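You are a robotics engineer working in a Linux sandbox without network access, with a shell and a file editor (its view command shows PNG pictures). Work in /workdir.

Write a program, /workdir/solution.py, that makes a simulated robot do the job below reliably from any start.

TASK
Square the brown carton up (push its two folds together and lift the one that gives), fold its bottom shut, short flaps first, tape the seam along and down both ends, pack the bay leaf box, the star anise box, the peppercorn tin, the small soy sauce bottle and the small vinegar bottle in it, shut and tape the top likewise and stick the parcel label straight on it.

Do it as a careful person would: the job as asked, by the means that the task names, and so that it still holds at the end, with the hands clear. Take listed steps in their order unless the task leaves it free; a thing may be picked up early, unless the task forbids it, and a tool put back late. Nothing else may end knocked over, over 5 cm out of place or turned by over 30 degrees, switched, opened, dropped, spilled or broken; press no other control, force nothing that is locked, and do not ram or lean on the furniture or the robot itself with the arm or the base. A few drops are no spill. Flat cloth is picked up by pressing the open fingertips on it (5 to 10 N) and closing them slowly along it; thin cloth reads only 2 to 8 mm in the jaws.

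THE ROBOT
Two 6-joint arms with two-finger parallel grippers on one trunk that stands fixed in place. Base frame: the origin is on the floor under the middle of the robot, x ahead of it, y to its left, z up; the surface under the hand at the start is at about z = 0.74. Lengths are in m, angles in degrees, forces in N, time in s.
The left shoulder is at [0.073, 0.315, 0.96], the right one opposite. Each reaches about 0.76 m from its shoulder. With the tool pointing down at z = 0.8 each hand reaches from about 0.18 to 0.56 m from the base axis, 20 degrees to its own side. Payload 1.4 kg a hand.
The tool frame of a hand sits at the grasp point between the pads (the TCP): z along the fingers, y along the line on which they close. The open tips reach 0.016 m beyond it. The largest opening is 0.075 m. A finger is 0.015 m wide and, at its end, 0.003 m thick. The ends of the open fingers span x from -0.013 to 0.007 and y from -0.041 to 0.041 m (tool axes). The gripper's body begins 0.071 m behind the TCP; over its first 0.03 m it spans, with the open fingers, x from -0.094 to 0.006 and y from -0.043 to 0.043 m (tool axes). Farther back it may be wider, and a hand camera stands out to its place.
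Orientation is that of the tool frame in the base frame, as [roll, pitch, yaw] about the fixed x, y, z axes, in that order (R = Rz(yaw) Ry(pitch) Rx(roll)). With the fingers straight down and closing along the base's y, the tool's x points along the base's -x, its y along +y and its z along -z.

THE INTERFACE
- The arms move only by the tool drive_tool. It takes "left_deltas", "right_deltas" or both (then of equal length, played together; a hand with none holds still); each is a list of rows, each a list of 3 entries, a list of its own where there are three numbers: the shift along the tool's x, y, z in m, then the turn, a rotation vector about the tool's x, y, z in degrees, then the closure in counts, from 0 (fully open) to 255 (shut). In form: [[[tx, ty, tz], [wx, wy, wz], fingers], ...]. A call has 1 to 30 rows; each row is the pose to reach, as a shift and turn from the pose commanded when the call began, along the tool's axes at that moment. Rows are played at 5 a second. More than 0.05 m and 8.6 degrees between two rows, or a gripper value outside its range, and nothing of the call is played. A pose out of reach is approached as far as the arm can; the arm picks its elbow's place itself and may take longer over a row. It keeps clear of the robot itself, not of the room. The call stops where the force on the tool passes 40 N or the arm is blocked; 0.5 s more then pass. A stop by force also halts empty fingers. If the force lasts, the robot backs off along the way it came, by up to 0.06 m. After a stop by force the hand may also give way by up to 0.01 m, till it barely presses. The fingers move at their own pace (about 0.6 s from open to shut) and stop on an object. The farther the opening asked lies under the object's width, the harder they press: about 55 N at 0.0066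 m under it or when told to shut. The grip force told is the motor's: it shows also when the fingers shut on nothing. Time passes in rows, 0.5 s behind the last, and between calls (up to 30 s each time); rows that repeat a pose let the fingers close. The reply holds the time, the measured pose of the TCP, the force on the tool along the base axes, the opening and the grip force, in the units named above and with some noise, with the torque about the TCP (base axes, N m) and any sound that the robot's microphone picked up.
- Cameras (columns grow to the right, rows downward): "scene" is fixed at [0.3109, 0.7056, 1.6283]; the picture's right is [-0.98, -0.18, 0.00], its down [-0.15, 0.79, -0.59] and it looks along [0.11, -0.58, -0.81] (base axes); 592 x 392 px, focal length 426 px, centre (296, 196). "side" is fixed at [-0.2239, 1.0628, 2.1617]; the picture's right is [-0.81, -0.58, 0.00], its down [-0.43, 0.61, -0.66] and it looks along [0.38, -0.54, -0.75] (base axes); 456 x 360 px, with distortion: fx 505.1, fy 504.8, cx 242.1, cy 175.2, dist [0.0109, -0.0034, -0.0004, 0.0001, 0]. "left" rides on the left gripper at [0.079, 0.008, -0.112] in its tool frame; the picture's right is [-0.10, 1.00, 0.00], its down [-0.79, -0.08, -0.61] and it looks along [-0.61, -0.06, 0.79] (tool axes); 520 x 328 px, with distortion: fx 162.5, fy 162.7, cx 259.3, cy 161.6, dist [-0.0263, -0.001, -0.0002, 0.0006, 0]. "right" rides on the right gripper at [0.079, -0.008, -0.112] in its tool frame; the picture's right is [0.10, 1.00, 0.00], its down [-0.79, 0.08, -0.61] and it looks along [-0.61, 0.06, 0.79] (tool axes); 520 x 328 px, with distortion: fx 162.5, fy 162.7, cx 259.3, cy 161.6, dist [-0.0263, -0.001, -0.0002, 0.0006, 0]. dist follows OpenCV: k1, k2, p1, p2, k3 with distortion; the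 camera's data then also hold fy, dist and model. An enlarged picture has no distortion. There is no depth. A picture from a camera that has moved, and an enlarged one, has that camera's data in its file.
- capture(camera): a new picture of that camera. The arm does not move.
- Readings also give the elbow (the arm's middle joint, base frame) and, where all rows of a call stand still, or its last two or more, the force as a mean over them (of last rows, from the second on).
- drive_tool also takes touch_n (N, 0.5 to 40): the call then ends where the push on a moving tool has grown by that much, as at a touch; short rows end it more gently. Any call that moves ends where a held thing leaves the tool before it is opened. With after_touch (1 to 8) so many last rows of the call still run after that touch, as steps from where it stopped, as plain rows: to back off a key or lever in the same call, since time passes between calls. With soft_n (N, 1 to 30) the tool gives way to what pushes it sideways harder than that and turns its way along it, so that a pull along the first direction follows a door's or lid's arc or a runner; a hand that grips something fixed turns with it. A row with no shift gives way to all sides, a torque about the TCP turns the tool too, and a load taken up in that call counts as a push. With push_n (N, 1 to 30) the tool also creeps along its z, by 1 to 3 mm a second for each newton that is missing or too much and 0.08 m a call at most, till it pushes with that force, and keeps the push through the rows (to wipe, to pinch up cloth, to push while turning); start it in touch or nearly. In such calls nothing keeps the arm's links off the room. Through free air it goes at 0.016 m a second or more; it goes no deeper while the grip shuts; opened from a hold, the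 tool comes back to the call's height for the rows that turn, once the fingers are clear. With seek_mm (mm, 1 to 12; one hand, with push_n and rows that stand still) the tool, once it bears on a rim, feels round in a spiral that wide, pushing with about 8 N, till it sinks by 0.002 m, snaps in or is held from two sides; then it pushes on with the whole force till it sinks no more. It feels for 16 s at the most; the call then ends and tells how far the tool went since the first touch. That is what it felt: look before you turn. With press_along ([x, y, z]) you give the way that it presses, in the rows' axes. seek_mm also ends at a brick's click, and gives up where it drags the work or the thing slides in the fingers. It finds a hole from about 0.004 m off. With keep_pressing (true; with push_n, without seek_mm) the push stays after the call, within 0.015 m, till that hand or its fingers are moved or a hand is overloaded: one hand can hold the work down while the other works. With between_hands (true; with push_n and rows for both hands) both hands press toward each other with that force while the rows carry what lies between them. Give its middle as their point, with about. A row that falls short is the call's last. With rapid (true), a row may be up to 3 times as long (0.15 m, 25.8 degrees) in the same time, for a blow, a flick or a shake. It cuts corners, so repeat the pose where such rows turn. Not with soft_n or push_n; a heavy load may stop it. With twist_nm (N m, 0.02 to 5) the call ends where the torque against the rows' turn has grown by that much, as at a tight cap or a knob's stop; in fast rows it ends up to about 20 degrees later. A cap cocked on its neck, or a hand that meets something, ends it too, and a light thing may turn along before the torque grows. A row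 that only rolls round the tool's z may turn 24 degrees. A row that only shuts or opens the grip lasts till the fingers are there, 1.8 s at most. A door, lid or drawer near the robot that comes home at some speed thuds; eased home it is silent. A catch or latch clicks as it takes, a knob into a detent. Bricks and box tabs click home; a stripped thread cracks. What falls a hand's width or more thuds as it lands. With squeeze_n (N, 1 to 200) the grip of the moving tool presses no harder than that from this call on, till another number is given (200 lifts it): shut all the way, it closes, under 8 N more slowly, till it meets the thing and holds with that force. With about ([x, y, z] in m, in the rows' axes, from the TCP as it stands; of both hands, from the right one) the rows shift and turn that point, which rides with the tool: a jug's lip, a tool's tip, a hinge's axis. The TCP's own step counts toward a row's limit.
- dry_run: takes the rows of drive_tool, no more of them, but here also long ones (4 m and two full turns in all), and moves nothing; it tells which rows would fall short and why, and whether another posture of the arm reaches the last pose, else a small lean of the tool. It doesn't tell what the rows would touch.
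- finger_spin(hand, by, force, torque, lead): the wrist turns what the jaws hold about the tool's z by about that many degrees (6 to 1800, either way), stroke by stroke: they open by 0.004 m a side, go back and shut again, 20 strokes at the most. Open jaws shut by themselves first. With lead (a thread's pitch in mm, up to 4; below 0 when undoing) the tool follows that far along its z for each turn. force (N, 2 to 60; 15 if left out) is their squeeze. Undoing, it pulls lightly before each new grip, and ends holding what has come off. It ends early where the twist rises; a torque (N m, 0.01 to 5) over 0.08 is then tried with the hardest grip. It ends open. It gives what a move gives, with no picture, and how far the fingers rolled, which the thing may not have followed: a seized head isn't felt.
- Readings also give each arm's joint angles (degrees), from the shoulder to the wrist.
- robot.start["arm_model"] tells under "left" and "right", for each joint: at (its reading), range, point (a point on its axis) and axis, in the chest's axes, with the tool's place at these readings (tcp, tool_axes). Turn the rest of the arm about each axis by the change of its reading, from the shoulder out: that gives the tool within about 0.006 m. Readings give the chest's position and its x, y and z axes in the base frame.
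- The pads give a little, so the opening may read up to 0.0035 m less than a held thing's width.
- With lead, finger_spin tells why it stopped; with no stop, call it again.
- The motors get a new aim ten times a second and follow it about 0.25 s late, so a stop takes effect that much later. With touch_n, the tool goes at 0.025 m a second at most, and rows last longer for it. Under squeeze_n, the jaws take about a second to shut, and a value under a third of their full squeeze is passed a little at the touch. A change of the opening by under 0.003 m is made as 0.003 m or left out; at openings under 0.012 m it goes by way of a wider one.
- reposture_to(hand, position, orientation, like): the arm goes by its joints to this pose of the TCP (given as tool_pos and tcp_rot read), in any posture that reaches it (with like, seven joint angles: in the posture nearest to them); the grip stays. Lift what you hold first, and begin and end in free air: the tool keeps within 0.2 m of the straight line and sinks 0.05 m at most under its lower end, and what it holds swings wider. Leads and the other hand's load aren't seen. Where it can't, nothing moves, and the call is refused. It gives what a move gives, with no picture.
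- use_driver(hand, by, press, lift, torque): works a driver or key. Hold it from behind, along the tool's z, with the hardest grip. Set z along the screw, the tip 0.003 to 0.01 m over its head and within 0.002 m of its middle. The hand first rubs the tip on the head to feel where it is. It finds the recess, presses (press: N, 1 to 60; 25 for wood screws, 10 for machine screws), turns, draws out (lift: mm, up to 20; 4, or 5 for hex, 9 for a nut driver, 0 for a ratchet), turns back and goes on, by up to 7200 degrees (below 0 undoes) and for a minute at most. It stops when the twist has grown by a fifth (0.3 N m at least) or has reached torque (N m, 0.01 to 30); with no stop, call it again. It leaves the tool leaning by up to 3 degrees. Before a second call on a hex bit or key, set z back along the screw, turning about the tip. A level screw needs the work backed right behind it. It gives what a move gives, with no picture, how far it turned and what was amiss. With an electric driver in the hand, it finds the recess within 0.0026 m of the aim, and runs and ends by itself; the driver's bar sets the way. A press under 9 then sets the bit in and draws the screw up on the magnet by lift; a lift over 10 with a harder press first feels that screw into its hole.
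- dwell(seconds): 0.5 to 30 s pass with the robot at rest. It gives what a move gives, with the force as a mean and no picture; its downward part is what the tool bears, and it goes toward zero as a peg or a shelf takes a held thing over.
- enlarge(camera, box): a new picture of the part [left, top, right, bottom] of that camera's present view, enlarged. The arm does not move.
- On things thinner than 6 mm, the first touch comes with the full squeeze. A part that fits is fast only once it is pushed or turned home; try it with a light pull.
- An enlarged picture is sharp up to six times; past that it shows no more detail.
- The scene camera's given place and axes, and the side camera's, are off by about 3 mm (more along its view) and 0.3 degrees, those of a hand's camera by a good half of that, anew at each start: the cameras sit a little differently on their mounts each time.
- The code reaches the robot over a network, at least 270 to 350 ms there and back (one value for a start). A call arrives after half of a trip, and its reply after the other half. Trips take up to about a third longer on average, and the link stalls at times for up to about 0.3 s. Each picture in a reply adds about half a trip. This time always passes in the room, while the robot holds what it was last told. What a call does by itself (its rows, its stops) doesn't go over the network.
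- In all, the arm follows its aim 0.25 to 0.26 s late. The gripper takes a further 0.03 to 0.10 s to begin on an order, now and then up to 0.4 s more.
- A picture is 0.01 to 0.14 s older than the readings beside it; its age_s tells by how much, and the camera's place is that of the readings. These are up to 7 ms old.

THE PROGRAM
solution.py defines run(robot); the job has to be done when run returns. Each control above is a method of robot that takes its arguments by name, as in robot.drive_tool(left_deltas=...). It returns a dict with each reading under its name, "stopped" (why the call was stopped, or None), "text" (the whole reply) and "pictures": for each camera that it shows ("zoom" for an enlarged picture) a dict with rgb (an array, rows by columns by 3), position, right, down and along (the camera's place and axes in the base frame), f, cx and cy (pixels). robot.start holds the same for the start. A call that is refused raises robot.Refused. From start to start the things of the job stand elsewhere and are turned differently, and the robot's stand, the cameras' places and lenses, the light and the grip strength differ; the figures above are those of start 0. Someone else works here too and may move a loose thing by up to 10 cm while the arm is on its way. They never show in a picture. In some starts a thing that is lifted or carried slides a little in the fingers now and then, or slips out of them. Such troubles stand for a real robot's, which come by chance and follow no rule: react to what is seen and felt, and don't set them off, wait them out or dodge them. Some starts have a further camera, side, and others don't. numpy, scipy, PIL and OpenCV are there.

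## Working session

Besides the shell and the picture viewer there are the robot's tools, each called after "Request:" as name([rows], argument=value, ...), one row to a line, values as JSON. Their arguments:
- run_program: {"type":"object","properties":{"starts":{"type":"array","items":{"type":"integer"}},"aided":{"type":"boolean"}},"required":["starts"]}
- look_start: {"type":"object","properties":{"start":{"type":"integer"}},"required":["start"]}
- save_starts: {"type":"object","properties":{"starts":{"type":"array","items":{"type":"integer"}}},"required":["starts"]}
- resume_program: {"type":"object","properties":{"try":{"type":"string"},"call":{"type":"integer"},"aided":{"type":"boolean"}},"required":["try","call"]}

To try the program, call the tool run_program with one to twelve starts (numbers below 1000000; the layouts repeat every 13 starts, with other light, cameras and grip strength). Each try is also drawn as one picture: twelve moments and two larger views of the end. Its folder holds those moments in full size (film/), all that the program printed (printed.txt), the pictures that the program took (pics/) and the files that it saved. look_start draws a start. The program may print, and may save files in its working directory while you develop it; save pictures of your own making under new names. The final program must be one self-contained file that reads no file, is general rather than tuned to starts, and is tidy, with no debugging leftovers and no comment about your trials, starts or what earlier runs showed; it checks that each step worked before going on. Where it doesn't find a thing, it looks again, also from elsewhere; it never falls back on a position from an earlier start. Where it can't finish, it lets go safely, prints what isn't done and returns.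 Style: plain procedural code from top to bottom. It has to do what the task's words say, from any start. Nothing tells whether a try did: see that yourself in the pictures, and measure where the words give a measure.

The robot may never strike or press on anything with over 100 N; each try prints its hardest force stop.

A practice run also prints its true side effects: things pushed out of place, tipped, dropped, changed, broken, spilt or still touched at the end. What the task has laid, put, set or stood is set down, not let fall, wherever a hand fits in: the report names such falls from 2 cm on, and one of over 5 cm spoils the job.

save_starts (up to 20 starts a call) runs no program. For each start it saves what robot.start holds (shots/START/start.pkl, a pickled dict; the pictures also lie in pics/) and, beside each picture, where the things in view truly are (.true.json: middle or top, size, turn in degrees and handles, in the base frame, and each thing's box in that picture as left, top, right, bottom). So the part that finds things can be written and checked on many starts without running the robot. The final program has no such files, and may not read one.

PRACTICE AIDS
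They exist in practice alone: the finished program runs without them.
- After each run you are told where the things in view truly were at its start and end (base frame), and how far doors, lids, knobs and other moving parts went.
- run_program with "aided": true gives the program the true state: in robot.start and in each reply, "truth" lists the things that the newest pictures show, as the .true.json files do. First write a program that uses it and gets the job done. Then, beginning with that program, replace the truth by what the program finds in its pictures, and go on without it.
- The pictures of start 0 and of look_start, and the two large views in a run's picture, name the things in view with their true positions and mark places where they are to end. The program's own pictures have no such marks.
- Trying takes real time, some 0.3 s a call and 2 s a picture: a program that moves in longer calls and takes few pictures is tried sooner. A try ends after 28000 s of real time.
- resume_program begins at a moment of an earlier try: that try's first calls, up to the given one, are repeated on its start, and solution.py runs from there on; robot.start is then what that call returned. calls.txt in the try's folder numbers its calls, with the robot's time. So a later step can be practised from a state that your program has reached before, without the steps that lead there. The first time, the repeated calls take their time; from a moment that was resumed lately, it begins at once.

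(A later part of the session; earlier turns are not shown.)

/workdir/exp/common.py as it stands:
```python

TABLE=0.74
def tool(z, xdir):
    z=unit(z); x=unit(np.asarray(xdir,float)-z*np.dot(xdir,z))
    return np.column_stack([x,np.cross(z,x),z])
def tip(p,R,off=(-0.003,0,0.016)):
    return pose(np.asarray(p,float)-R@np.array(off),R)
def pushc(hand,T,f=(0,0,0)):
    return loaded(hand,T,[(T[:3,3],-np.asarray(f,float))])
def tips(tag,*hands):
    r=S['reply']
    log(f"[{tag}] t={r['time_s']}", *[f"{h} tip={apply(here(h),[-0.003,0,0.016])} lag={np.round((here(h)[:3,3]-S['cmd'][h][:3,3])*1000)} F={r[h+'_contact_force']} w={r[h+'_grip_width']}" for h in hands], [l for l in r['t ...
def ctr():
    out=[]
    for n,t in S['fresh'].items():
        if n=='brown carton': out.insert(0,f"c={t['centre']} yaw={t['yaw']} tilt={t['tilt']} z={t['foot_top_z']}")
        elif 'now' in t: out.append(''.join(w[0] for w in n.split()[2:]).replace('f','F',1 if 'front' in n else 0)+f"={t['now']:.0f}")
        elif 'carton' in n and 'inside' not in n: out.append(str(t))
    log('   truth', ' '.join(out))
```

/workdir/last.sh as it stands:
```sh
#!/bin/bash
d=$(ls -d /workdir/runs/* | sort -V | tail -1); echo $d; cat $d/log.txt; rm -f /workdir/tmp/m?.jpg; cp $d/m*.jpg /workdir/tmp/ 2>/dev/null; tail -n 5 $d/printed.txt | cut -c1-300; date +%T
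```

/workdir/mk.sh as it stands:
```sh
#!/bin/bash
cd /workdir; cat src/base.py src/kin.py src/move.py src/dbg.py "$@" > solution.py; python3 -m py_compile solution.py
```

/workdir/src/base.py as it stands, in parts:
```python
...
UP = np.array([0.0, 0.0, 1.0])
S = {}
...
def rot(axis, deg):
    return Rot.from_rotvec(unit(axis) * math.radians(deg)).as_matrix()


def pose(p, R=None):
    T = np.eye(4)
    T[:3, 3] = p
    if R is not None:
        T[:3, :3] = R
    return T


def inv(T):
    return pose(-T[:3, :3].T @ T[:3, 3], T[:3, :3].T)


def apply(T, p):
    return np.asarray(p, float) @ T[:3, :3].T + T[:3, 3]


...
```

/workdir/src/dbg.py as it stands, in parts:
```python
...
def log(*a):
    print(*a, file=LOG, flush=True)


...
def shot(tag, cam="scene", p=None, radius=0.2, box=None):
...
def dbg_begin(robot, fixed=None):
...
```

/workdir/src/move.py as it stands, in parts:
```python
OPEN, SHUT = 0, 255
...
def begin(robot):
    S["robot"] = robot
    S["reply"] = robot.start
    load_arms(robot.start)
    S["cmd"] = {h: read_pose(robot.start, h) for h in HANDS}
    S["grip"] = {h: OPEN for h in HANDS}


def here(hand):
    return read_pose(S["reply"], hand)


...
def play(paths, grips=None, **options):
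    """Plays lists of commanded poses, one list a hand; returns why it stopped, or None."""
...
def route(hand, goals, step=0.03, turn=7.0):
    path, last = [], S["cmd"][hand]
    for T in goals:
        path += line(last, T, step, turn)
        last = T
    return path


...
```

View /workdir/tmp/m0.jpg

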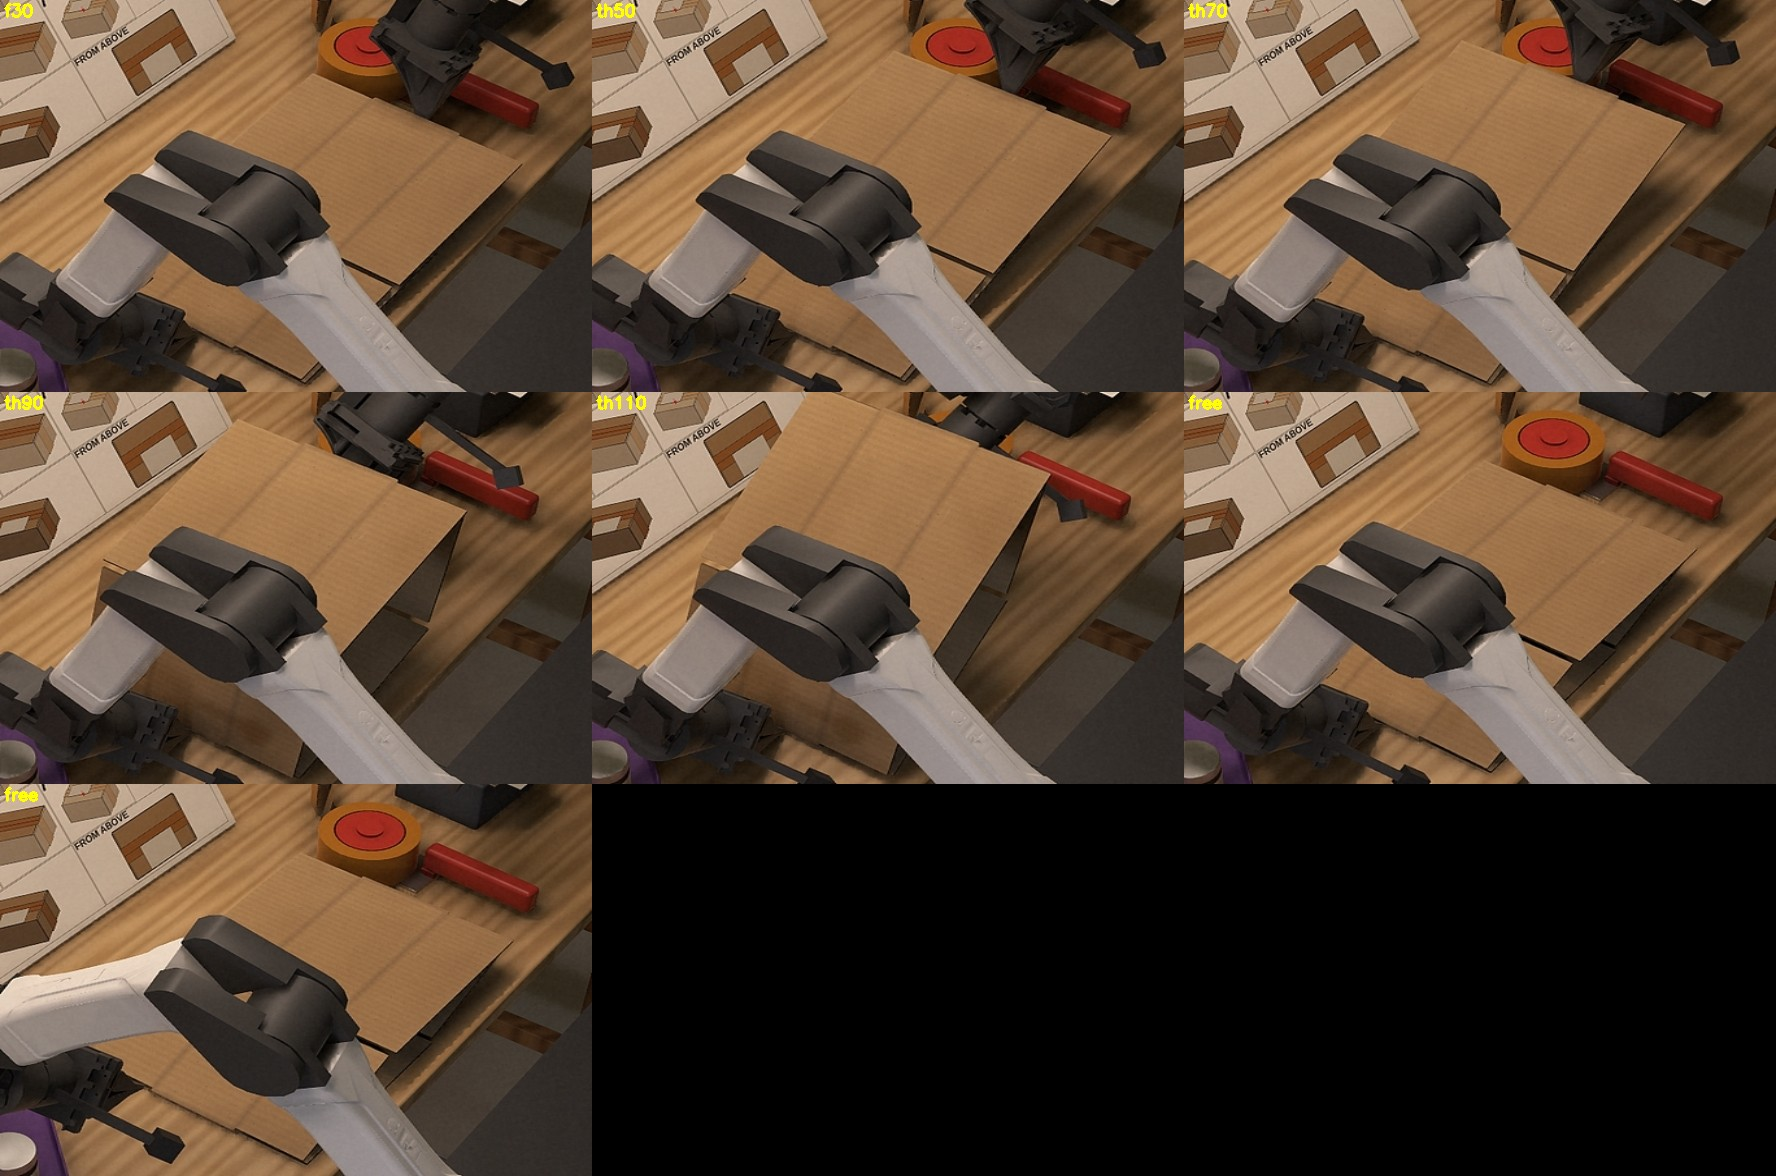

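```bash
cd /workdir && cat > exp/s2.py <<'E'

def run(robot):
    begin(robot); dbg_begin(robot)
    t=S['truth']['brown carton']
    C=pose([t['centre'][0],t['centre'][1],TABLE],rot(UP,t['yaw']+90))
    S['C']=C
    Rc=C[:3,:3]
    RL=Rc@tool([0.3,-0.75,-1],[-1,0,0]); RR=Rc@tool([0.35,0.3,-1],[-1,0,0])
    def L(v,w): return tip(apply(C,[0,v,w]),RL)
    def R(v,w,a=0): return tip(apply(C,[0,v,w]),rot(Rc[:,0],a*0.3)@RR)
    play({'left':route('left',[L(0.13,0.15),L(0.13,0.03)],0.025),'right':route('right',[R(-0.275,0.15),R(-0.275,0.03)],0.025)},{'left':SHUT,'right':SHUT})
    play({'left':route('left',[L(0.13,-0.002)],0.008),'right':route('right',[R(-0.275,-0.005)],0.008)}); tips('down','left','right')
    zl=apply(here('left'),[-0.003,0,0.016])[2]-TABLE; zr=apply(here('right'),[-0.003,0,0.016])[2]-TABLE
    play({'left':route('left',[L(0.13,zl+0.002),pushc('left',L(0.113,zl),[0,-11,-4])],0.005),'right':route('right',[R(-0.275,zr+0.002),pushc('right',R(-0.258,zr+0.002),[0,12,0])],0.005)}); tips('squeeze','left','right')
    shot('L','left',box=[215,95,305,152]); shot('R','right',box=[215,95,305,152])
    for ph in (6,10,13,16,19,22,25,28,31):
        c,s=math.cos(math.radians(ph)),math.sin(math.radians(ph))
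        play({'right':route('right',[pushc('right',R(0.112-0.367*c,zr+0.367*s),[0,15*c,-15*s])],0.005),'left':route('left',[pushc('left',L(0.113,zl),[0,-12,-3])],0.005)}); tips(f'ph{ph}','right')
        p=apply(inv(C),apply(here('right'),[-0.003,0,0.016]))
        d=math.hypot(p[1]-0.112,p[2]-zr); log('   diag',round(d,4))
        if d<0.35: break
        if ph in (10,16,22): shot(f'L{ph}','left',box=[215,95,305,152]); shot(f'R{ph}','right',box=[215,95,305,152])
    shot(f'ph{ph}','side',apply(C,[0,-0.05,0.08]),0.22); ctr()
E
./mk.sh src/gun0.py exp/common.py exp/s2.py
```

```text
(no output)
```

Request:
run_program(starts=[0], aided=true)

```text
start 0: the program ran to its end; ended at 34 s after 21 calls; force stops 0; side effects: padala carton is still touched; padala carton right is still touched; padala carton left is still touched; picture: runs/014_start0/film.png
truly, at the start (base frame, m): brown carton middle [0.419, 0.047, 0.742], turned -91.0 degrees; bay leaf box middle [0.67, 0.404, 0.76], turned 139.0 degrees; brown carton inside top [0.375, 0.048, 0.818], turned -91.0 degrees; star anise box middle [0.585, 0.306, 0.764], turned 139.0 degrees; peppercorn tin middle [0.497, 0.33, 0.772], turned 139.0 degrees; small soy sauce bottle middle [0.633, 0.49, 0.784], turned 139.0 degrees; small vinegar bottle middle [0.564, 0.41, 0.784], turned 139.0 degrees; parcel label middle [0.461, -0.459, 0.815], turned -94.0 degrees; label feeder middle [0.487, -0.461, 0.777], turned -94.0 degrees; red tape gun middle [0.469, -0.287, 0.769], turned -4.0 degrees; brown carton right bottom flap middle [0.33, -0.136, 0.744], turned to -0.0 degrees (shut 90.0, open 0.0); brown carton back bottom flap middle [0.327, -0.101, 0.751], turned to 0.0 degrees (shut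 90.0, open 0.0); brown carton back wall middle [0.416, -0.103, 0.751], turned to 178.0 degrees (shut 90.0, open 0.0); brown carton back top flap middle [0.504, -0.105, 0.751], turned to 0.0 degrees (shut 90.0, open 0.0)
truly, at the end (base frame, m): brown carton middle [0.418, 0.064, 0.795], turned -93.0 degrees; bay leaf box middle [0.67, 0.404, 0.76], turned 139.0 degrees; brown carton inside top [0.375, 0.103, 0.862], turned -93.0 degrees; star anise box middle [0.585, 0.306, 0.764], turned 139.0 degrees; peppercorn tin middle [0.497, 0.33, 0.772], turned 139.0 degrees; small soy sauce bottle middle [0.633, 0.49, 0.784], turned 139.0 degrees; small vinegar bottle middle [0.564, 0.41, 0.784], turned 139.0 degrees; parcel label middle [0.461, -0.459, 0.815], turned -94.0 degrees; brown carton left wall middle [0.419, 0.097, 0.784], turned to 2.0 degrees (shut 90.0, open 0.0); brown carton right wall middle [0.41, -0.097, 0.887], turned to 2.0 degrees (shut 90.0, open 0.0); brown carton left bottom flap middle [0.334, 0.102, 0.784], turned to 0.0 degrees (shut 90.0, open 0.0); brown carton right bottom flap middle [0.325, -0.093, 0.887], turned to -0.0 degrees (shut 90.0, open 0.0); brown carton back wall middle [0.411, -0.063, 0.876], turned to 178.0 degrees (shut 90.0, open 0.0); brown carton left top flap middle [0.504, 0.093, 0.784], turned to 0.0 degrees (shut 90.0, open 0.0); brown carton front bottom flap middle [0.329, 0.068, 0.795], turned to 0.0 degrees (shut 90.0, open 0.0); brown carton back bottom flap middle [0.323, -0.058, 0.876], turned to 0.0 degrees (shut 90.0, open 0.0)
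truly, parts that move: brown carton right bottom flap turns from 90 (shut) to 0 (open) degrees: -0 at the start, -0 to -0 on the way, -0 at the end; brown carton back bottom flap turns from 90 (shut) to 0 (open) degrees: 0 at the start, 0 to 0 on the way, 0 at the end; brown carton back wall turns from 90 (shut) to 0 (open) degrees: 178 at the start, 178 to 178 on the way, 178 at the end; brown carton back top flap turns from 90 (shut) to 0 (open) degrees: 0 at the start, 0 to 0 on the way, 0 at the end; brown carton left wall turns from 90 (shut) to 0 (open) degrees: 2 at the start, 2 to 2 on the way, 2 at the end; brown carton left bottom flap turns from 90 (shut) to 0 (open) degrees: 0 at the start, 0 to 0 on the way, 0 at the end; brown carton left top flap turns from 90 (shut) to 0 (open) degrees: 0 at the start, 0 to 0 on the way, 0 at the end; brown carton front bottom flap turns from 90 (shut) to 0 (open) degrees: 0 at the start, 0 to 0 on the way, 0 at the end
```

```bash
cd /workdir && ./last.sh
```

```text
/workdir/runs/014_start0
[down] t=7.0 left tip=[0.4246 0.1786 0.7495] lag=[ 3.  2. 11.] F=[-4.1, 1.7, 7.7] w=0.0 right tip=[ 0.416  -0.2289  0.7448] lag=[ 2. -1. 10.] F=[-1.2, -2.2, 6.3] w=0.0 
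[squeeze] t=11.3 left tip=[0.4154 0.1553 0.7526] lag=[10. 26. -3.] F=[-0.2, 11.1, 4.4] w=0.0 right tip=[ 0.4121 -0.2066  0.7482] lag=[  2. -46. -14.] F=[-2.7, -12.1, 2.0] w=0.0 
[ph6] t=15.1 right tip=[ 0.4097 -0.204   0.7771] lag=[  5. -58. -23.] F=[0.5, -13.4, -2.4] w=0.0 
   diag 0.3646
[ph10] t=17.1 right tip=[ 0.4089 -0.2012  0.8015] lag=[  6. -57. -21.] F=[1.4, -12.7, -2.0] w=0.0 
   diag 0.3648
[ph13] t=20.1 right tip=[ 0.4086 -0.1976  0.8193] lag=[  7. -55. -19.] F=[-0.8, -14.6, 0.3] w=0.0 
   diag 0.3644
[ph16] t=21.9 right tip=[ 0.4083 -0.1933  0.8375] lag=[  8. -54. -17.] F=[1.4, -13.7, 0.3] w=0.0 
   diag 0.3644
[ph19] t=25.0 right tip=[ 0.4083 -0.1884  0.8533] lag=[  9. -53. -17.] F=[-0.8, -13.3, 0.4] w=0.0 
   diag 0.3641
[ph22] t=26.8 right tip=[ 0.4064 -0.1792  0.8723] lag=[  8. -49. -13.] F=[-0.1, -12.9, 1.3] w=0.0 
   diag 0.3616
[ph25] t=29.7 right tip=[ 0.4061 -0.1716  0.8904] lag=[  8. -47. -10.] F=[2.5, -11.0, 2.0] w=0.0 
   diag 0.3614
[ph28] t=31.4 right tip=[ 0.4052 -0.1647  0.905 ] lag=[  7. -47.  -9.] F=[-1.0, -12.8, 2.3] w=0.0 
   diag 0.3613
[ph31] t=33.1 right tip=[ 0.4066 -0.1547  0.9239] lag=[  9. -44.  -4.] F=[-0.9, -12.6, 4.4] w=0.0 
   diag 0.3614
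   truth c=[0.418, 0.064, 0.795] yaw=-93.0 tilt=29 z=[0.74, 0.85] lw=2 lbf=0 rbf=-0 bw=178 ltf=0 Fbf=0 bbf=0 Ftf=-0
12:24:38
```

View /workdir/tmp/m0.jpg

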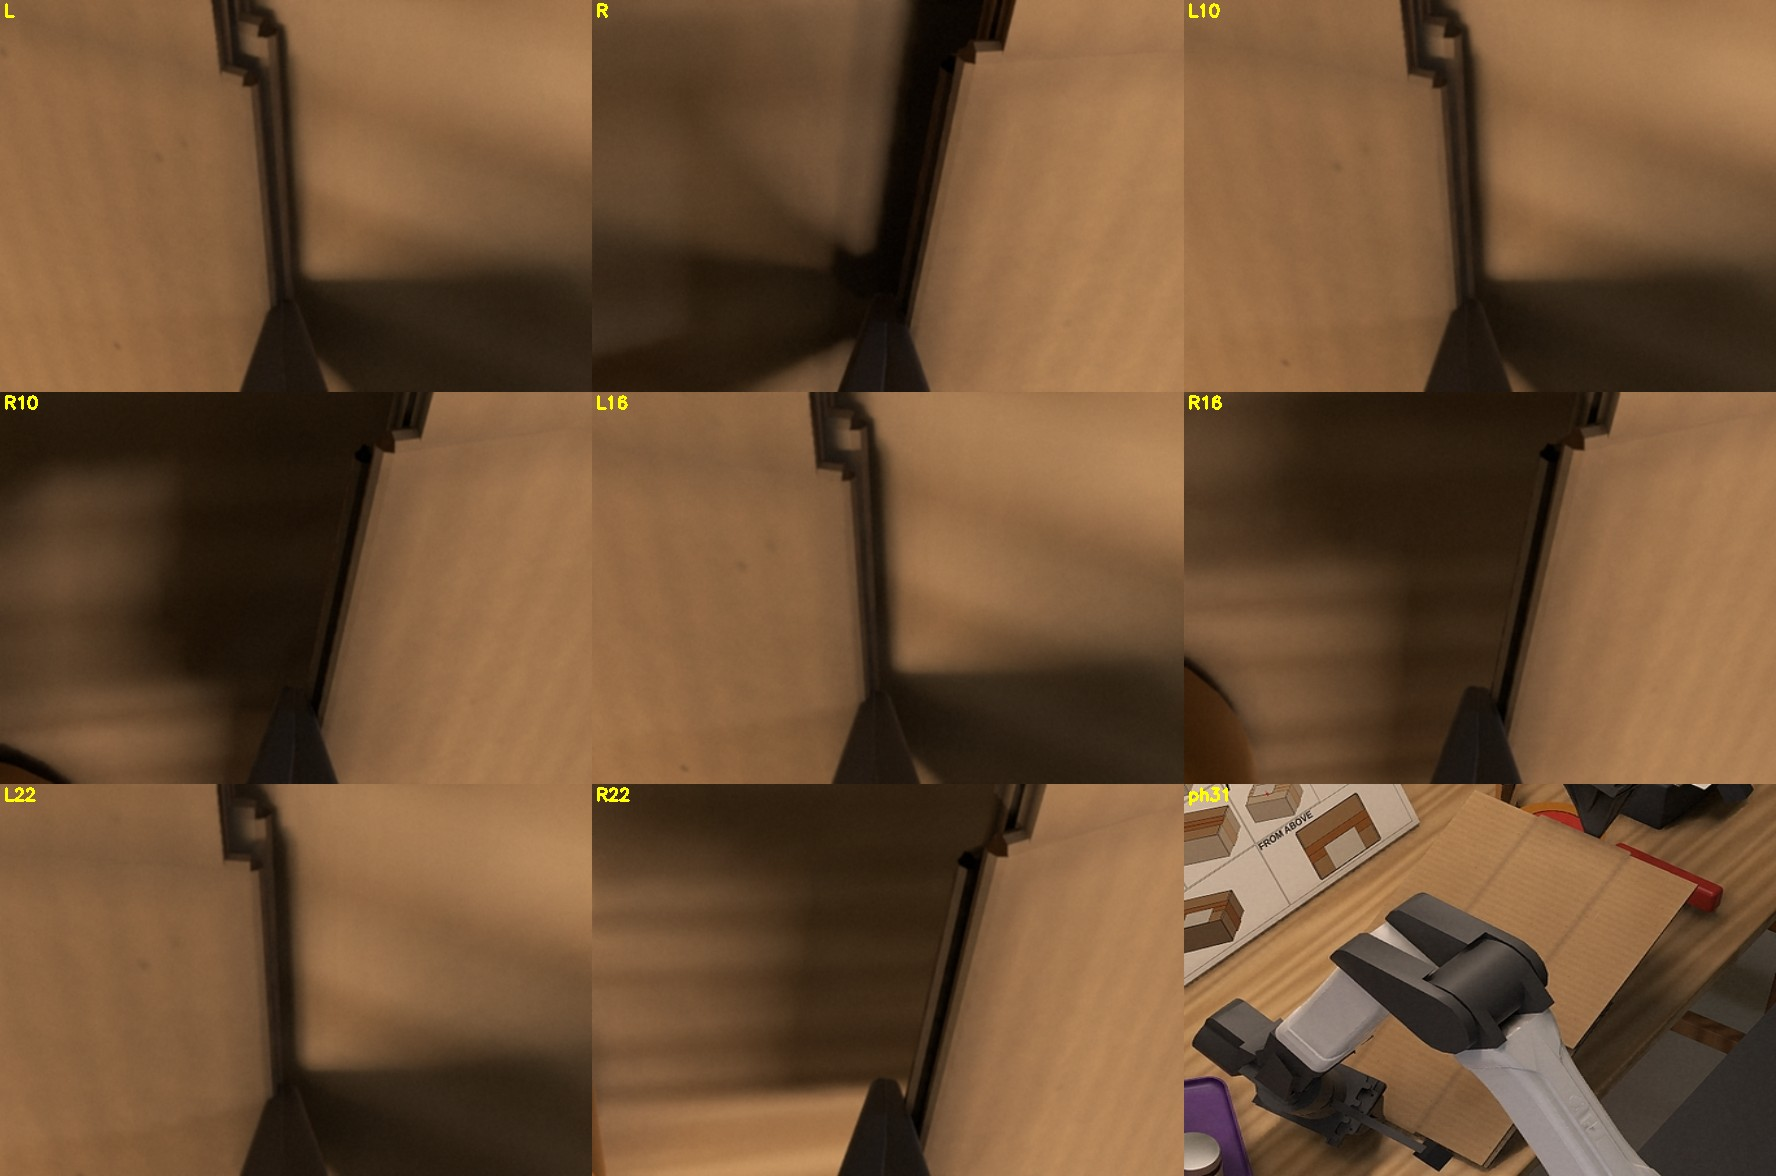

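```bash
cd /workdir && ls && cat mk.sh last.sh && wc -l src/* exp/*
```

```text
__pycache__
exp
last.sh
mk.sh
pics
runs
shots
solution.py
src
start0
tmp
#!/bin/bash
cd /workdir; cat src/base.py src/kin.py src/move.py src/dbg.py "$@" > solution.py; python3 -m py_compile solution.py
#!/bin/bash
d=$(ls -d /workdir/runs/* | sort -V | tail -1); echo $d; cat $d/log.txt; rm -f /workdir/tmp/m?.jpg; cp $d/m*.jpg /workdir/tmp/ 2>/dev/null; tail -n 5 $d/printed.txt | cut -c1-300; date +%T
   55 src/base.py
  102 src/dbg.py
   28 src/gun0.py
   52 src/kin.py
  101 src/move.py
   19 exp/common.py
   20 exp/e1.py
   24 exp/e2.py
   30 exp/e3.py
   22 exp/e4.py
   29 exp/s1.py
   23 exp/s2.py
  505 total
```

```bash
cd /workdir && cat src/base.py src/kin.py src/move.py src/dbg.py src/gun0.py exp/common.py exp/s2.py
```

```text
import math
import time
import numpy as np
import cv2
from scipy.spatial.transform import Rotation as Rot
from scipy.optimize import least_squares
np.set_printoptions(precision=4, suppress=True, linewidth=200)

HANDS = ("left", "right")
UP = np.array([0.0, 0.0, 1.0])
S = {}


def unit(v):
    v = np.asarray(v, float)
    return v / np.linalg.norm(v)


def rot(axis, deg):
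    return Rot.from_rotvec(unit(axis) * math.radians(deg)).as_matrix()


def pose(p, R=None):
    T = np.eye(4)
    T[:3, 3] = p
    if R is not None:
        T[:3, :3] = R
    return T


def inv(T):
    return pose(-T[:3, :3].T @ T[:3, 3], T[:3, :3].T)


def apply(T, p):
    return np.asarray(p, float) @ T[:3, :3].T + T[:3, 3]


def rotvec(R):
    return np.degrees(Rot.from_matrix(R).as_rotvec())


def aim(along, closing):
    z = unit(along)
    y = unit(np.asarray(closing, float) - z * np.dot(closing, z))
    return np.column_stack([np.cross(y, z), y, z])


def blend(A, B, s):
    w = Rot.from_matrix(A[:3, :3].T @ B[:3, :3]).as_rotvec()
    return pose(A[:3, 3] + s * (B[:3, 3] - A[:3, 3]), A[:3, :3] @ Rot.from_rotvec(w * s).as_matrix())


def read_pose(reply, hand):
    return pose(reply[hand + "_tool_pos"], Rot.from_euler("xyz", reply[hand + "_tcp_rot"], degrees=True).as_matrix())


JOINTS = (0, 1, 3, 4, 5, 6)


def load_arms(start):
    chest = pose(start["chest position"], np.array(start["chest axes"], float).T)
    S["arm"] = {}
    for hand in HANDS:
        m = start["arm_model"][hand]
        tool = Rot.from_matrix(np.array(m["tool_axes"], float).T).as_matrix()
        S["arm"][hand] = dict(
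            at=np.array([m["at"][j] for j in JOINTS], float),
            low=np.array([m["range"][j][0] for j in JOINTS], float),
            high=np.array([m["range"][j][1] for j in JOINTS], float),
            point=[apply(chest, m["point"][j]) for j in JOINTS],
            axis=[chest[:3, :3] @ unit(m["axis"][j]) for j in JOINTS],
            tool=chest @ pose(m["tcp"], tool))


def forward(hand, q):
    arm = S["arm"][hand]
    R, t = np.eye(3), np.zeros(3)
    points, axes = [], []
    for a, p, d in zip(arm["axis"], arm["point"], np.radians(q - arm["at"])):
        points.append(R @ p + t)
        axes.append(R @ a)
        K = np.array([[0, -a[2], a[1]], [a[2], 0, -a[0]], [-a[1], a[0], 0]])
        Q = np.eye(3) + math.sin(d) * K + (1 - math.cos(d)) * K @ K
        t = t + R @ (p - Q @ p)
        R = R @ Q
    return pose(t, R) @ arm["tool"], np.array(points), np.array(axes)


def inverse(hand, T, q=None):
    """Joint angles for a tool pose, and the least distance of any joint from its ends (degrees)."""
    arm = S["arm"][hand]
    if q is None:
        side = 1 if hand == "left" else -1
        wrist = apply(T, [-0.044, 0, -0.13]) - arm["point"][0]
        q = np.array([-side * math.degrees(math.atan2(wrist[1], wrist[0])), 25, 95, 50, 90, 0], float)
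    q = np.array(q, float)
    for _ in range(40):
        F, points, axes = forward(hand, q)
        e = np.r_[T[:3, 3] - F[:3, 3], 0.2 * Rot.from_matrix(T[:3, :3] @ F[:3, :3].T).as_rotvec()]
        if e @ e < 1e-8:
            return q, float(min((q - arm["low"]).min(), (arm["high"] - q).min(), q[2] - 28))
        J = np.vstack([np.cross(axes, F[:3, 3] - points).T, 0.2 * axes.T])
        step = np.degrees(np.linalg.solve(J.T @ J + 1e-5 * np.eye(6), J.T @ e))
        q = q + step * min(1.0, 25 / np.abs(step).max())
        q[5] = (q[5] + 180) % 360 - 180
    return q, -99.0


OPEN, SHUT = 0, 255


def counts(width):
    return int(np.clip(round(255 * (1 - width / 0.075)), 0, 255))


def begin(robot):
    S["robot"] = robot
    S["reply"] = robot.start
    load_arms(robot.start)
    S["cmd"] = {h: read_pose(robot.start, h) for h in HANDS}
    S["grip"] = {h: OPEN for h in HANDS}


def here(hand):
    return read_pose(S["reply"], hand)


def joints(hand):
    return np.array(S["reply"][hand + "_joint angles"], float)[list(JOINTS)]


def width(hand):
    return S["reply"][hand + "_grip_width"]


def line(A, B, step=0.03, turn=7.0):
    n = max(1, math.ceil(np.linalg.norm(B[:3, 3] - A[:3, 3]) / step), math.ceil(np.linalg.norm(rotvec(A[:3, :3].T @ B[:3, :3])) / turn))
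    return [blend(A, B, (i + 1) / n) for i in range(n)]


def play(paths, grips=None, **options):
    """Plays lists of commanded poses, one list a hand; returns why it stopped, or None."""
    n = max(len(p) for p in paths.values())
    S["grip"].update(grips or {})
    fine = {hand: [] for hand in paths}
    for i in range(n):
        legs = {hand: ((fine[hand] or [S["cmd"][hand]])[-1], path[min(i, len(path) - 1)]) for hand, path in paths.items()}
        k = max(len(line(A, B, 0.045, 8.0)) for A, B in legs.values())
        for hand, (A, B) in legs.items():
            fine[hand] += [blend(A, B, (j + 1) / k) for j in range(k)]
    paths, n = fine, len(fine[hand])
    for first in range(0, n, 30):
        rows, ends = {}, {}
        for hand, path in paths.items():
            back = inv(S["cmd"][hand])
            part = [path[min(i, len(path) - 1)] for i in range(first, min(n, first + 30))]
            rows[hand + "_deltas"] = [[(back @ T)[:3, 3].tolist(), rotvec((back @ T)[:3, :3]).tolist(), S["grip"][hand]] for T in part]
            ends[hand] = part[-1]
        S["reply"] = S["robot"].drive_tool(**rows, **options)
        S["cmd"].update(ends)
        save_state()
        short = [l for l in S["reply"]["text"].split("\n") if "out of reach" in l]
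        if S["reply"]["stopped"] or short:
            for hand in paths:
                S["cmd"][hand] = here(hand)
            log("!! stopped", S["reply"]["stopped"], short)
            return S["reply"]["stopped"] or "out of reach"
    return None


def route(hand, goals, step=0.03, turn=7.0):
    path, last = [], S["cmd"][hand]
    for T in goals:
        path += line(last, T, step, turn)
        last = T
    return path


def go(hand, *goals, step=0.03, turn=7.0, grip=None, **options):
    return play({hand: route(hand, goals, step, turn)}, None if grip is None else {hand: grip}, **options)


def settle(hand, T, tries=2, near=0.0015):
    for _ in range(tries):
        M = here(hand)
        if np.linalg.norm(T[:3, 3] - M[:3, 3]) < near:
            break
        C = S["cmd"][hand]
        go(hand, pose(C[:3, 3] + T[:3, 3] - M[:3, 3], T[:3, :3] @ M[:3, :3].T @ C[:3, :3]))


def fingers(hand, grip, **options):
    play({hand: [S["cmd"][hand]] * 2}, {hand: grip}, **options)


def moved(T, d):
    return pose(T[:3, 3] + np.asarray(d, float), T[:3, :3])


def leaning(heading, tilt, roll=0.0):
    """Tool axes for fingers that lean from straight down toward a heading; roll 0 closes them crosswise."""
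    return rot(UP, heading) @ rot([0, 1, 0], -tilt) @ np.diag([-1.0, 1, -1]) @ rot(UP, roll)


def heading(hand, p):
    d = np.asarray(p, float) - S["arm"][hand]["point"][0]
    return math.degrees(math.atan2(d[1], d[0]))


LOG = open("log.txt", "w")
SHOTS = []


def log(*a):
    print(*a, file=LOG, flush=True)


def state(tag, *hands):
    r = S["reply"]
    s = f"[{tag}] t={r['time_s']} stop={r['stopped']}"
    for h in hands:
        M, C = here(h), S["cmd"][h]
        s += f"\n   {h} p={M[:3,3]} lag={(M[:3,3]-C[:3,3])*1000} rlag={np.round(rotvec(M[:3,:3]@C[:3,:3].T),1)} F={r[h+'_contact_force']} T={r[h+'_wrist_torque']} w={r[h+'_grip_width']} q={joints(h)}"
    log(s)


def cam_project(c, p):
    d = np.asarray(p, float) - c["position"]
    return np.array([c["cx"] + c["f"] * (d @ c["right"]) / (d @ c["along"]), c["cy"] + c["f"] * (d @ c["down"]) / (d @ c["along"])]), d @ c["along"]


def note_truth(r):
    for t in r.get("truth") or []:
        S.setdefault("truth", {})[t["name"]] = t
    S["fresh"] = {t["name"]: t for t in r.get("truth") or []}


def shot(tag, cam="scene", p=None, radius=0.2, box=None):
    robot = S["robot"]
    if p is not None:
        c = S["fixed"][cam]
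        uv, z = cam_project(c, p)
        h, w = c["shape"]
        ry = min(c["f"] * radius / z, h / 2 - 1)
        rx = min(ry * w / h, w / 2 - 1)
        uv = np.clip(uv, [rx, ry], [w - rx, h - ry])
        box = [uv[0] - rx, uv[1] - ry, uv[0] + rx, uv[1] + ry]
    if box is None:
        r = robot.capture(camera=cam)
        pic = r["pictures"][cam]
    else:
        r = robot.enlarge(camera=cam, box=[int(round(b)) for b in box])
        pic = r["pictures"]["zoom"]
    note_truth(r)
    im = cv2.resize(np.ascontiguousarray(pic["rgb"][..., ::-1]), (592, 392))
    cv2.putText(im, tag, (4, 16), cv2.FONT_HERSHEY_SIMPLEX, 0.55, (0, 255, 255), 2)
    SHOTS.append(im)
    for k in range(0, len(SHOTS), 9):
        ims = SHOTS[k:k + 9]
        n = 3 if len(ims) > 4 else 2
        ims = ims + [np.zeros_like(im)] * (-len(ims) % n)
        cv2.imwrite(f"m{k//9}.jpg", np.vstack([np.hstack(ims[i:i + n]) for i in range(0, len(ims), n)]), [1, 90])
    return pic


def tr(*keys):
    out = []
    for n, t in S["fresh"].items():
        if any(k in n for k in keys) and "inside" not in n:
            if "now" in t:
                out.append(f"{n.replace('brown carton ','')}={t['now']}")
            else:
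                out.append(f"{n} c={t['centre']} yaw={t['yaw']} tilt={t['tilt']} z={t.get('foot_top_z')} {t.get('handles','')}")
    log("   truth:", "; ".join(out))


def dbg_begin(robot, fixed=None):
    import pickle
    S["fixed"] = {}
    for cam in ("scene", "side"):
        pic = (robot.start.get("pictures") or {}).get(cam)
        if pic is None:
            try:
                r = robot.capture(camera=cam)
                pic = r["pictures"][cam]
                note_truth(r)
            except Exception as e:
                continue
        S["fixed"][cam] = dict(pic, shape=pic["rgb"].shape[:2])
    note_truth(robot.start)


def save_state():
    import pickle, copy
    S["history"] = S.get("history", {})
    S["history"][S["reply"]["time_s"]] = copy.deepcopy({k: v for k, v in S.items() if k not in ("robot", "reply", "history", "fixed", "fresh")})
    pickle.dump((S["history"], S.get("fixed")), open("state.pkl", "wb"))


def resume(robot, name):
    import pickle
    hist, fixed = pickle.load(open(f"/workdir/runs/{name}/state.pkl", "rb"))
    S["robot"] = robot
    S["reply"] = robot.start if "left_tool_pos" in robot.start else robot.dwell(seconds=0.5)
    t = max(k for k in hist if k <= S["reply"]["time_s"] + 0.05)
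    S.update(hist[t])
    S["fixed"] = fixed
    S["fresh"] = {}
    log("resumed at", S["reply"]["time_s"], "state of", t)


STIFF = np.array([80.0, 80, 80, 10, 10, 10])
GRASP = pose([-0.062, -0.017, -0.003], leaning(0, 42))
ROLLER = np.array([0.1415, -0.0505, 0])
def gun_frame(t):
    return pose(t['centre'], rot(UP, t['yaw']))
def gun_at(roller, head, alpha):
    R = rot(UP, head) @ rot([0,1,0], alpha) @ rot([1,0,0], 90)
    return pose(np.asarray(roller) - R @ ROLLER, R)
def loaded(hand, T, forces):
    q, m = inverse(hand, T, joints(hand))
    F, p, a = forward(hand, q)
    tau = sum(np.cross(a, np.asarray(at) - p) @ np.asarray(f, float) for at, f in forces)
    qc = q - np.degrees(tau / STIFF)
    arm = S['arm'][hand]
    m = min(m, (qc - arm['low']).min(), (arm['high'] - qc).min())
    if m < 1: log('!! margin', m, q, qc)
    return forward(hand, qc)[0]
def gun_cmd(G, push=(0,0,0)):
    return loaded('right', G @ GRASP, [(apply(G,[0.02,0,-0.003]), [0,0,-4.0]), (apply(G,ROLLER), -np.asarray(push,float))])
def gun_now():
    return here('right') @ inv(GRASP)
def gstate(tag):
    G = gun_now(); r=S['reply']
    log(f"[{tag}] t={r['time_s']} stop={r['stopped']} roller={apply(G,ROLLER)} nose={G[:3,0]} n={G[:3,2]} F={r['right_contact_force']} w={r['right_grip_width']}", [l for l in r['text'].split('\n') if not l.startswith(('left','right_','right joints','chest','time'))])
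def resume_cmd(hand, T):
    S['cmd'][hand] = T

TABLE=0.74
def tool(z, xdir):
    z=unit(z); x=unit(np.asarray(xdir,float)-z*np.dot(xdir,z))
    return np.column_stack([x,np.cross(z,x),z])
def tip(p,R,off=(-0.003,0,0.016)):
    return pose(np.asarray(p,float)-R@np.array(off),R)
def pushc(hand,T,f=(0,0,0)):
    return loaded(hand,T,[(T[:3,3],-np.asarray(f,float))])
def tips(tag,*hands):
    r=S['reply']
    log(f"[{tag}] t={r['time_s']}", *[f"{h} tip={apply(here(h),[-0.003,0,0.016])} lag={np.round((here(h)[:3,3]-S['cmd'][h][:3,3])*1000)} F={r[h+'_contact_force']} w={r[h+'_grip_width']}" for h in hands], [l for l in r['text'].split('\n') if not l.startswith(('left','right','chest','time'))] or '')
def ctr():
    out=[]
    for n,t in S['fresh'].items():
        if n=='brown carton': out.insert(0,f"c={t['centre']} yaw={t['yaw']} tilt={t['tilt']} z={t['foot_top_z']}")
        elif 'now' in t: out.append(''.join(w[0] for w in n.split()[2:]).replace('f','F',1 if 'front' in n else 0)+f"={t['now']:.0f}")
        elif 'carton' in n and 'inside' not in n: out.append(str(t))
    log('   truth', ' '.join(out))

def run(robot):
    begin(robot); dbg_begin(robot)
    t=S['truth']['brown carton']
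    C=pose([t['centre'][0],t['centre'][1],TABLE],rot(UP,t['yaw']+90))
    S['C']=C
    Rc=C[:3,:3]
    RL=Rc@tool([0.3,-0.75,-1],[-1,0,0]); RR=Rc@tool([0.35,0.3,-1],[-1,0,0])
    def L(v,w): return tip(apply(C,[0,v,w]),RL)
    def R(v,w,a=0): return tip(apply(C,[0,v,w]),rot(Rc[:,0],a*0.3)@RR)
    play({'left':route('left',[L(0.13,0.15),L(0.13,0.03)],0.025),'right':route('right',[R(-0.275,0.15),R(-0.275,0.03)],0.025)},{'left':SHUT,'right':SHUT})
    play({'left':route('left',[L(0.13,-0.002)],0.008),'right':route('right',[R(-0.275,-0.005)],0.008)}); tips('down','left','right')
    zl=apply(here('left'),[-0.003,0,0.016])[2]-TABLE; zr=apply(here('right'),[-0.003,0,0.016])[2]-TABLE
    play({'left':route('left',[L(0.13,zl+0.002),pushc('left',L(0.113,zl),[0,-11,-4])],0.005),'right':route('right',[R(-0.275,zr+0.002),pushc('right',R(-0.258,zr+0.002),[0,12,0])],0.005)}); tips('squeeze','left','right')
    shot('L','left',box=[215,95,305,152]); shot('R','right',box=[215,95,305,152])
    for ph in (6,10,13,16,19,22,25,28,31):
        c,s=math.cos(math.radians(ph)),math.sin(math.radians(ph))
        play({'right':route('right',[pushc('right',R(0.112-0.367*c,zr+0.367*s),[0,15*c,-15*s])],0.005),'left':route('left',[pushc('left',L(0.113,zl),[0,-12,-3])],0.005)}); tips(f'ph{ph}','right')
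        p=apply(inv(C),apply(here('right'),[-0.003,0,0.016]))
        d=math.hypot(p[1]-0.112,p[2]-zr); log('   diag',round(d,4))
        if d<0.35: break
        if ph in (10,16,22): shot(f'L{ph}','left',box=[215,95,305,152]); shot(f'R{ph}','right',box=[215,95,305,152])
    shot(f'ph{ph}','side',apply(C,[0,-0.05,0.08]),0.22); ctr()
```

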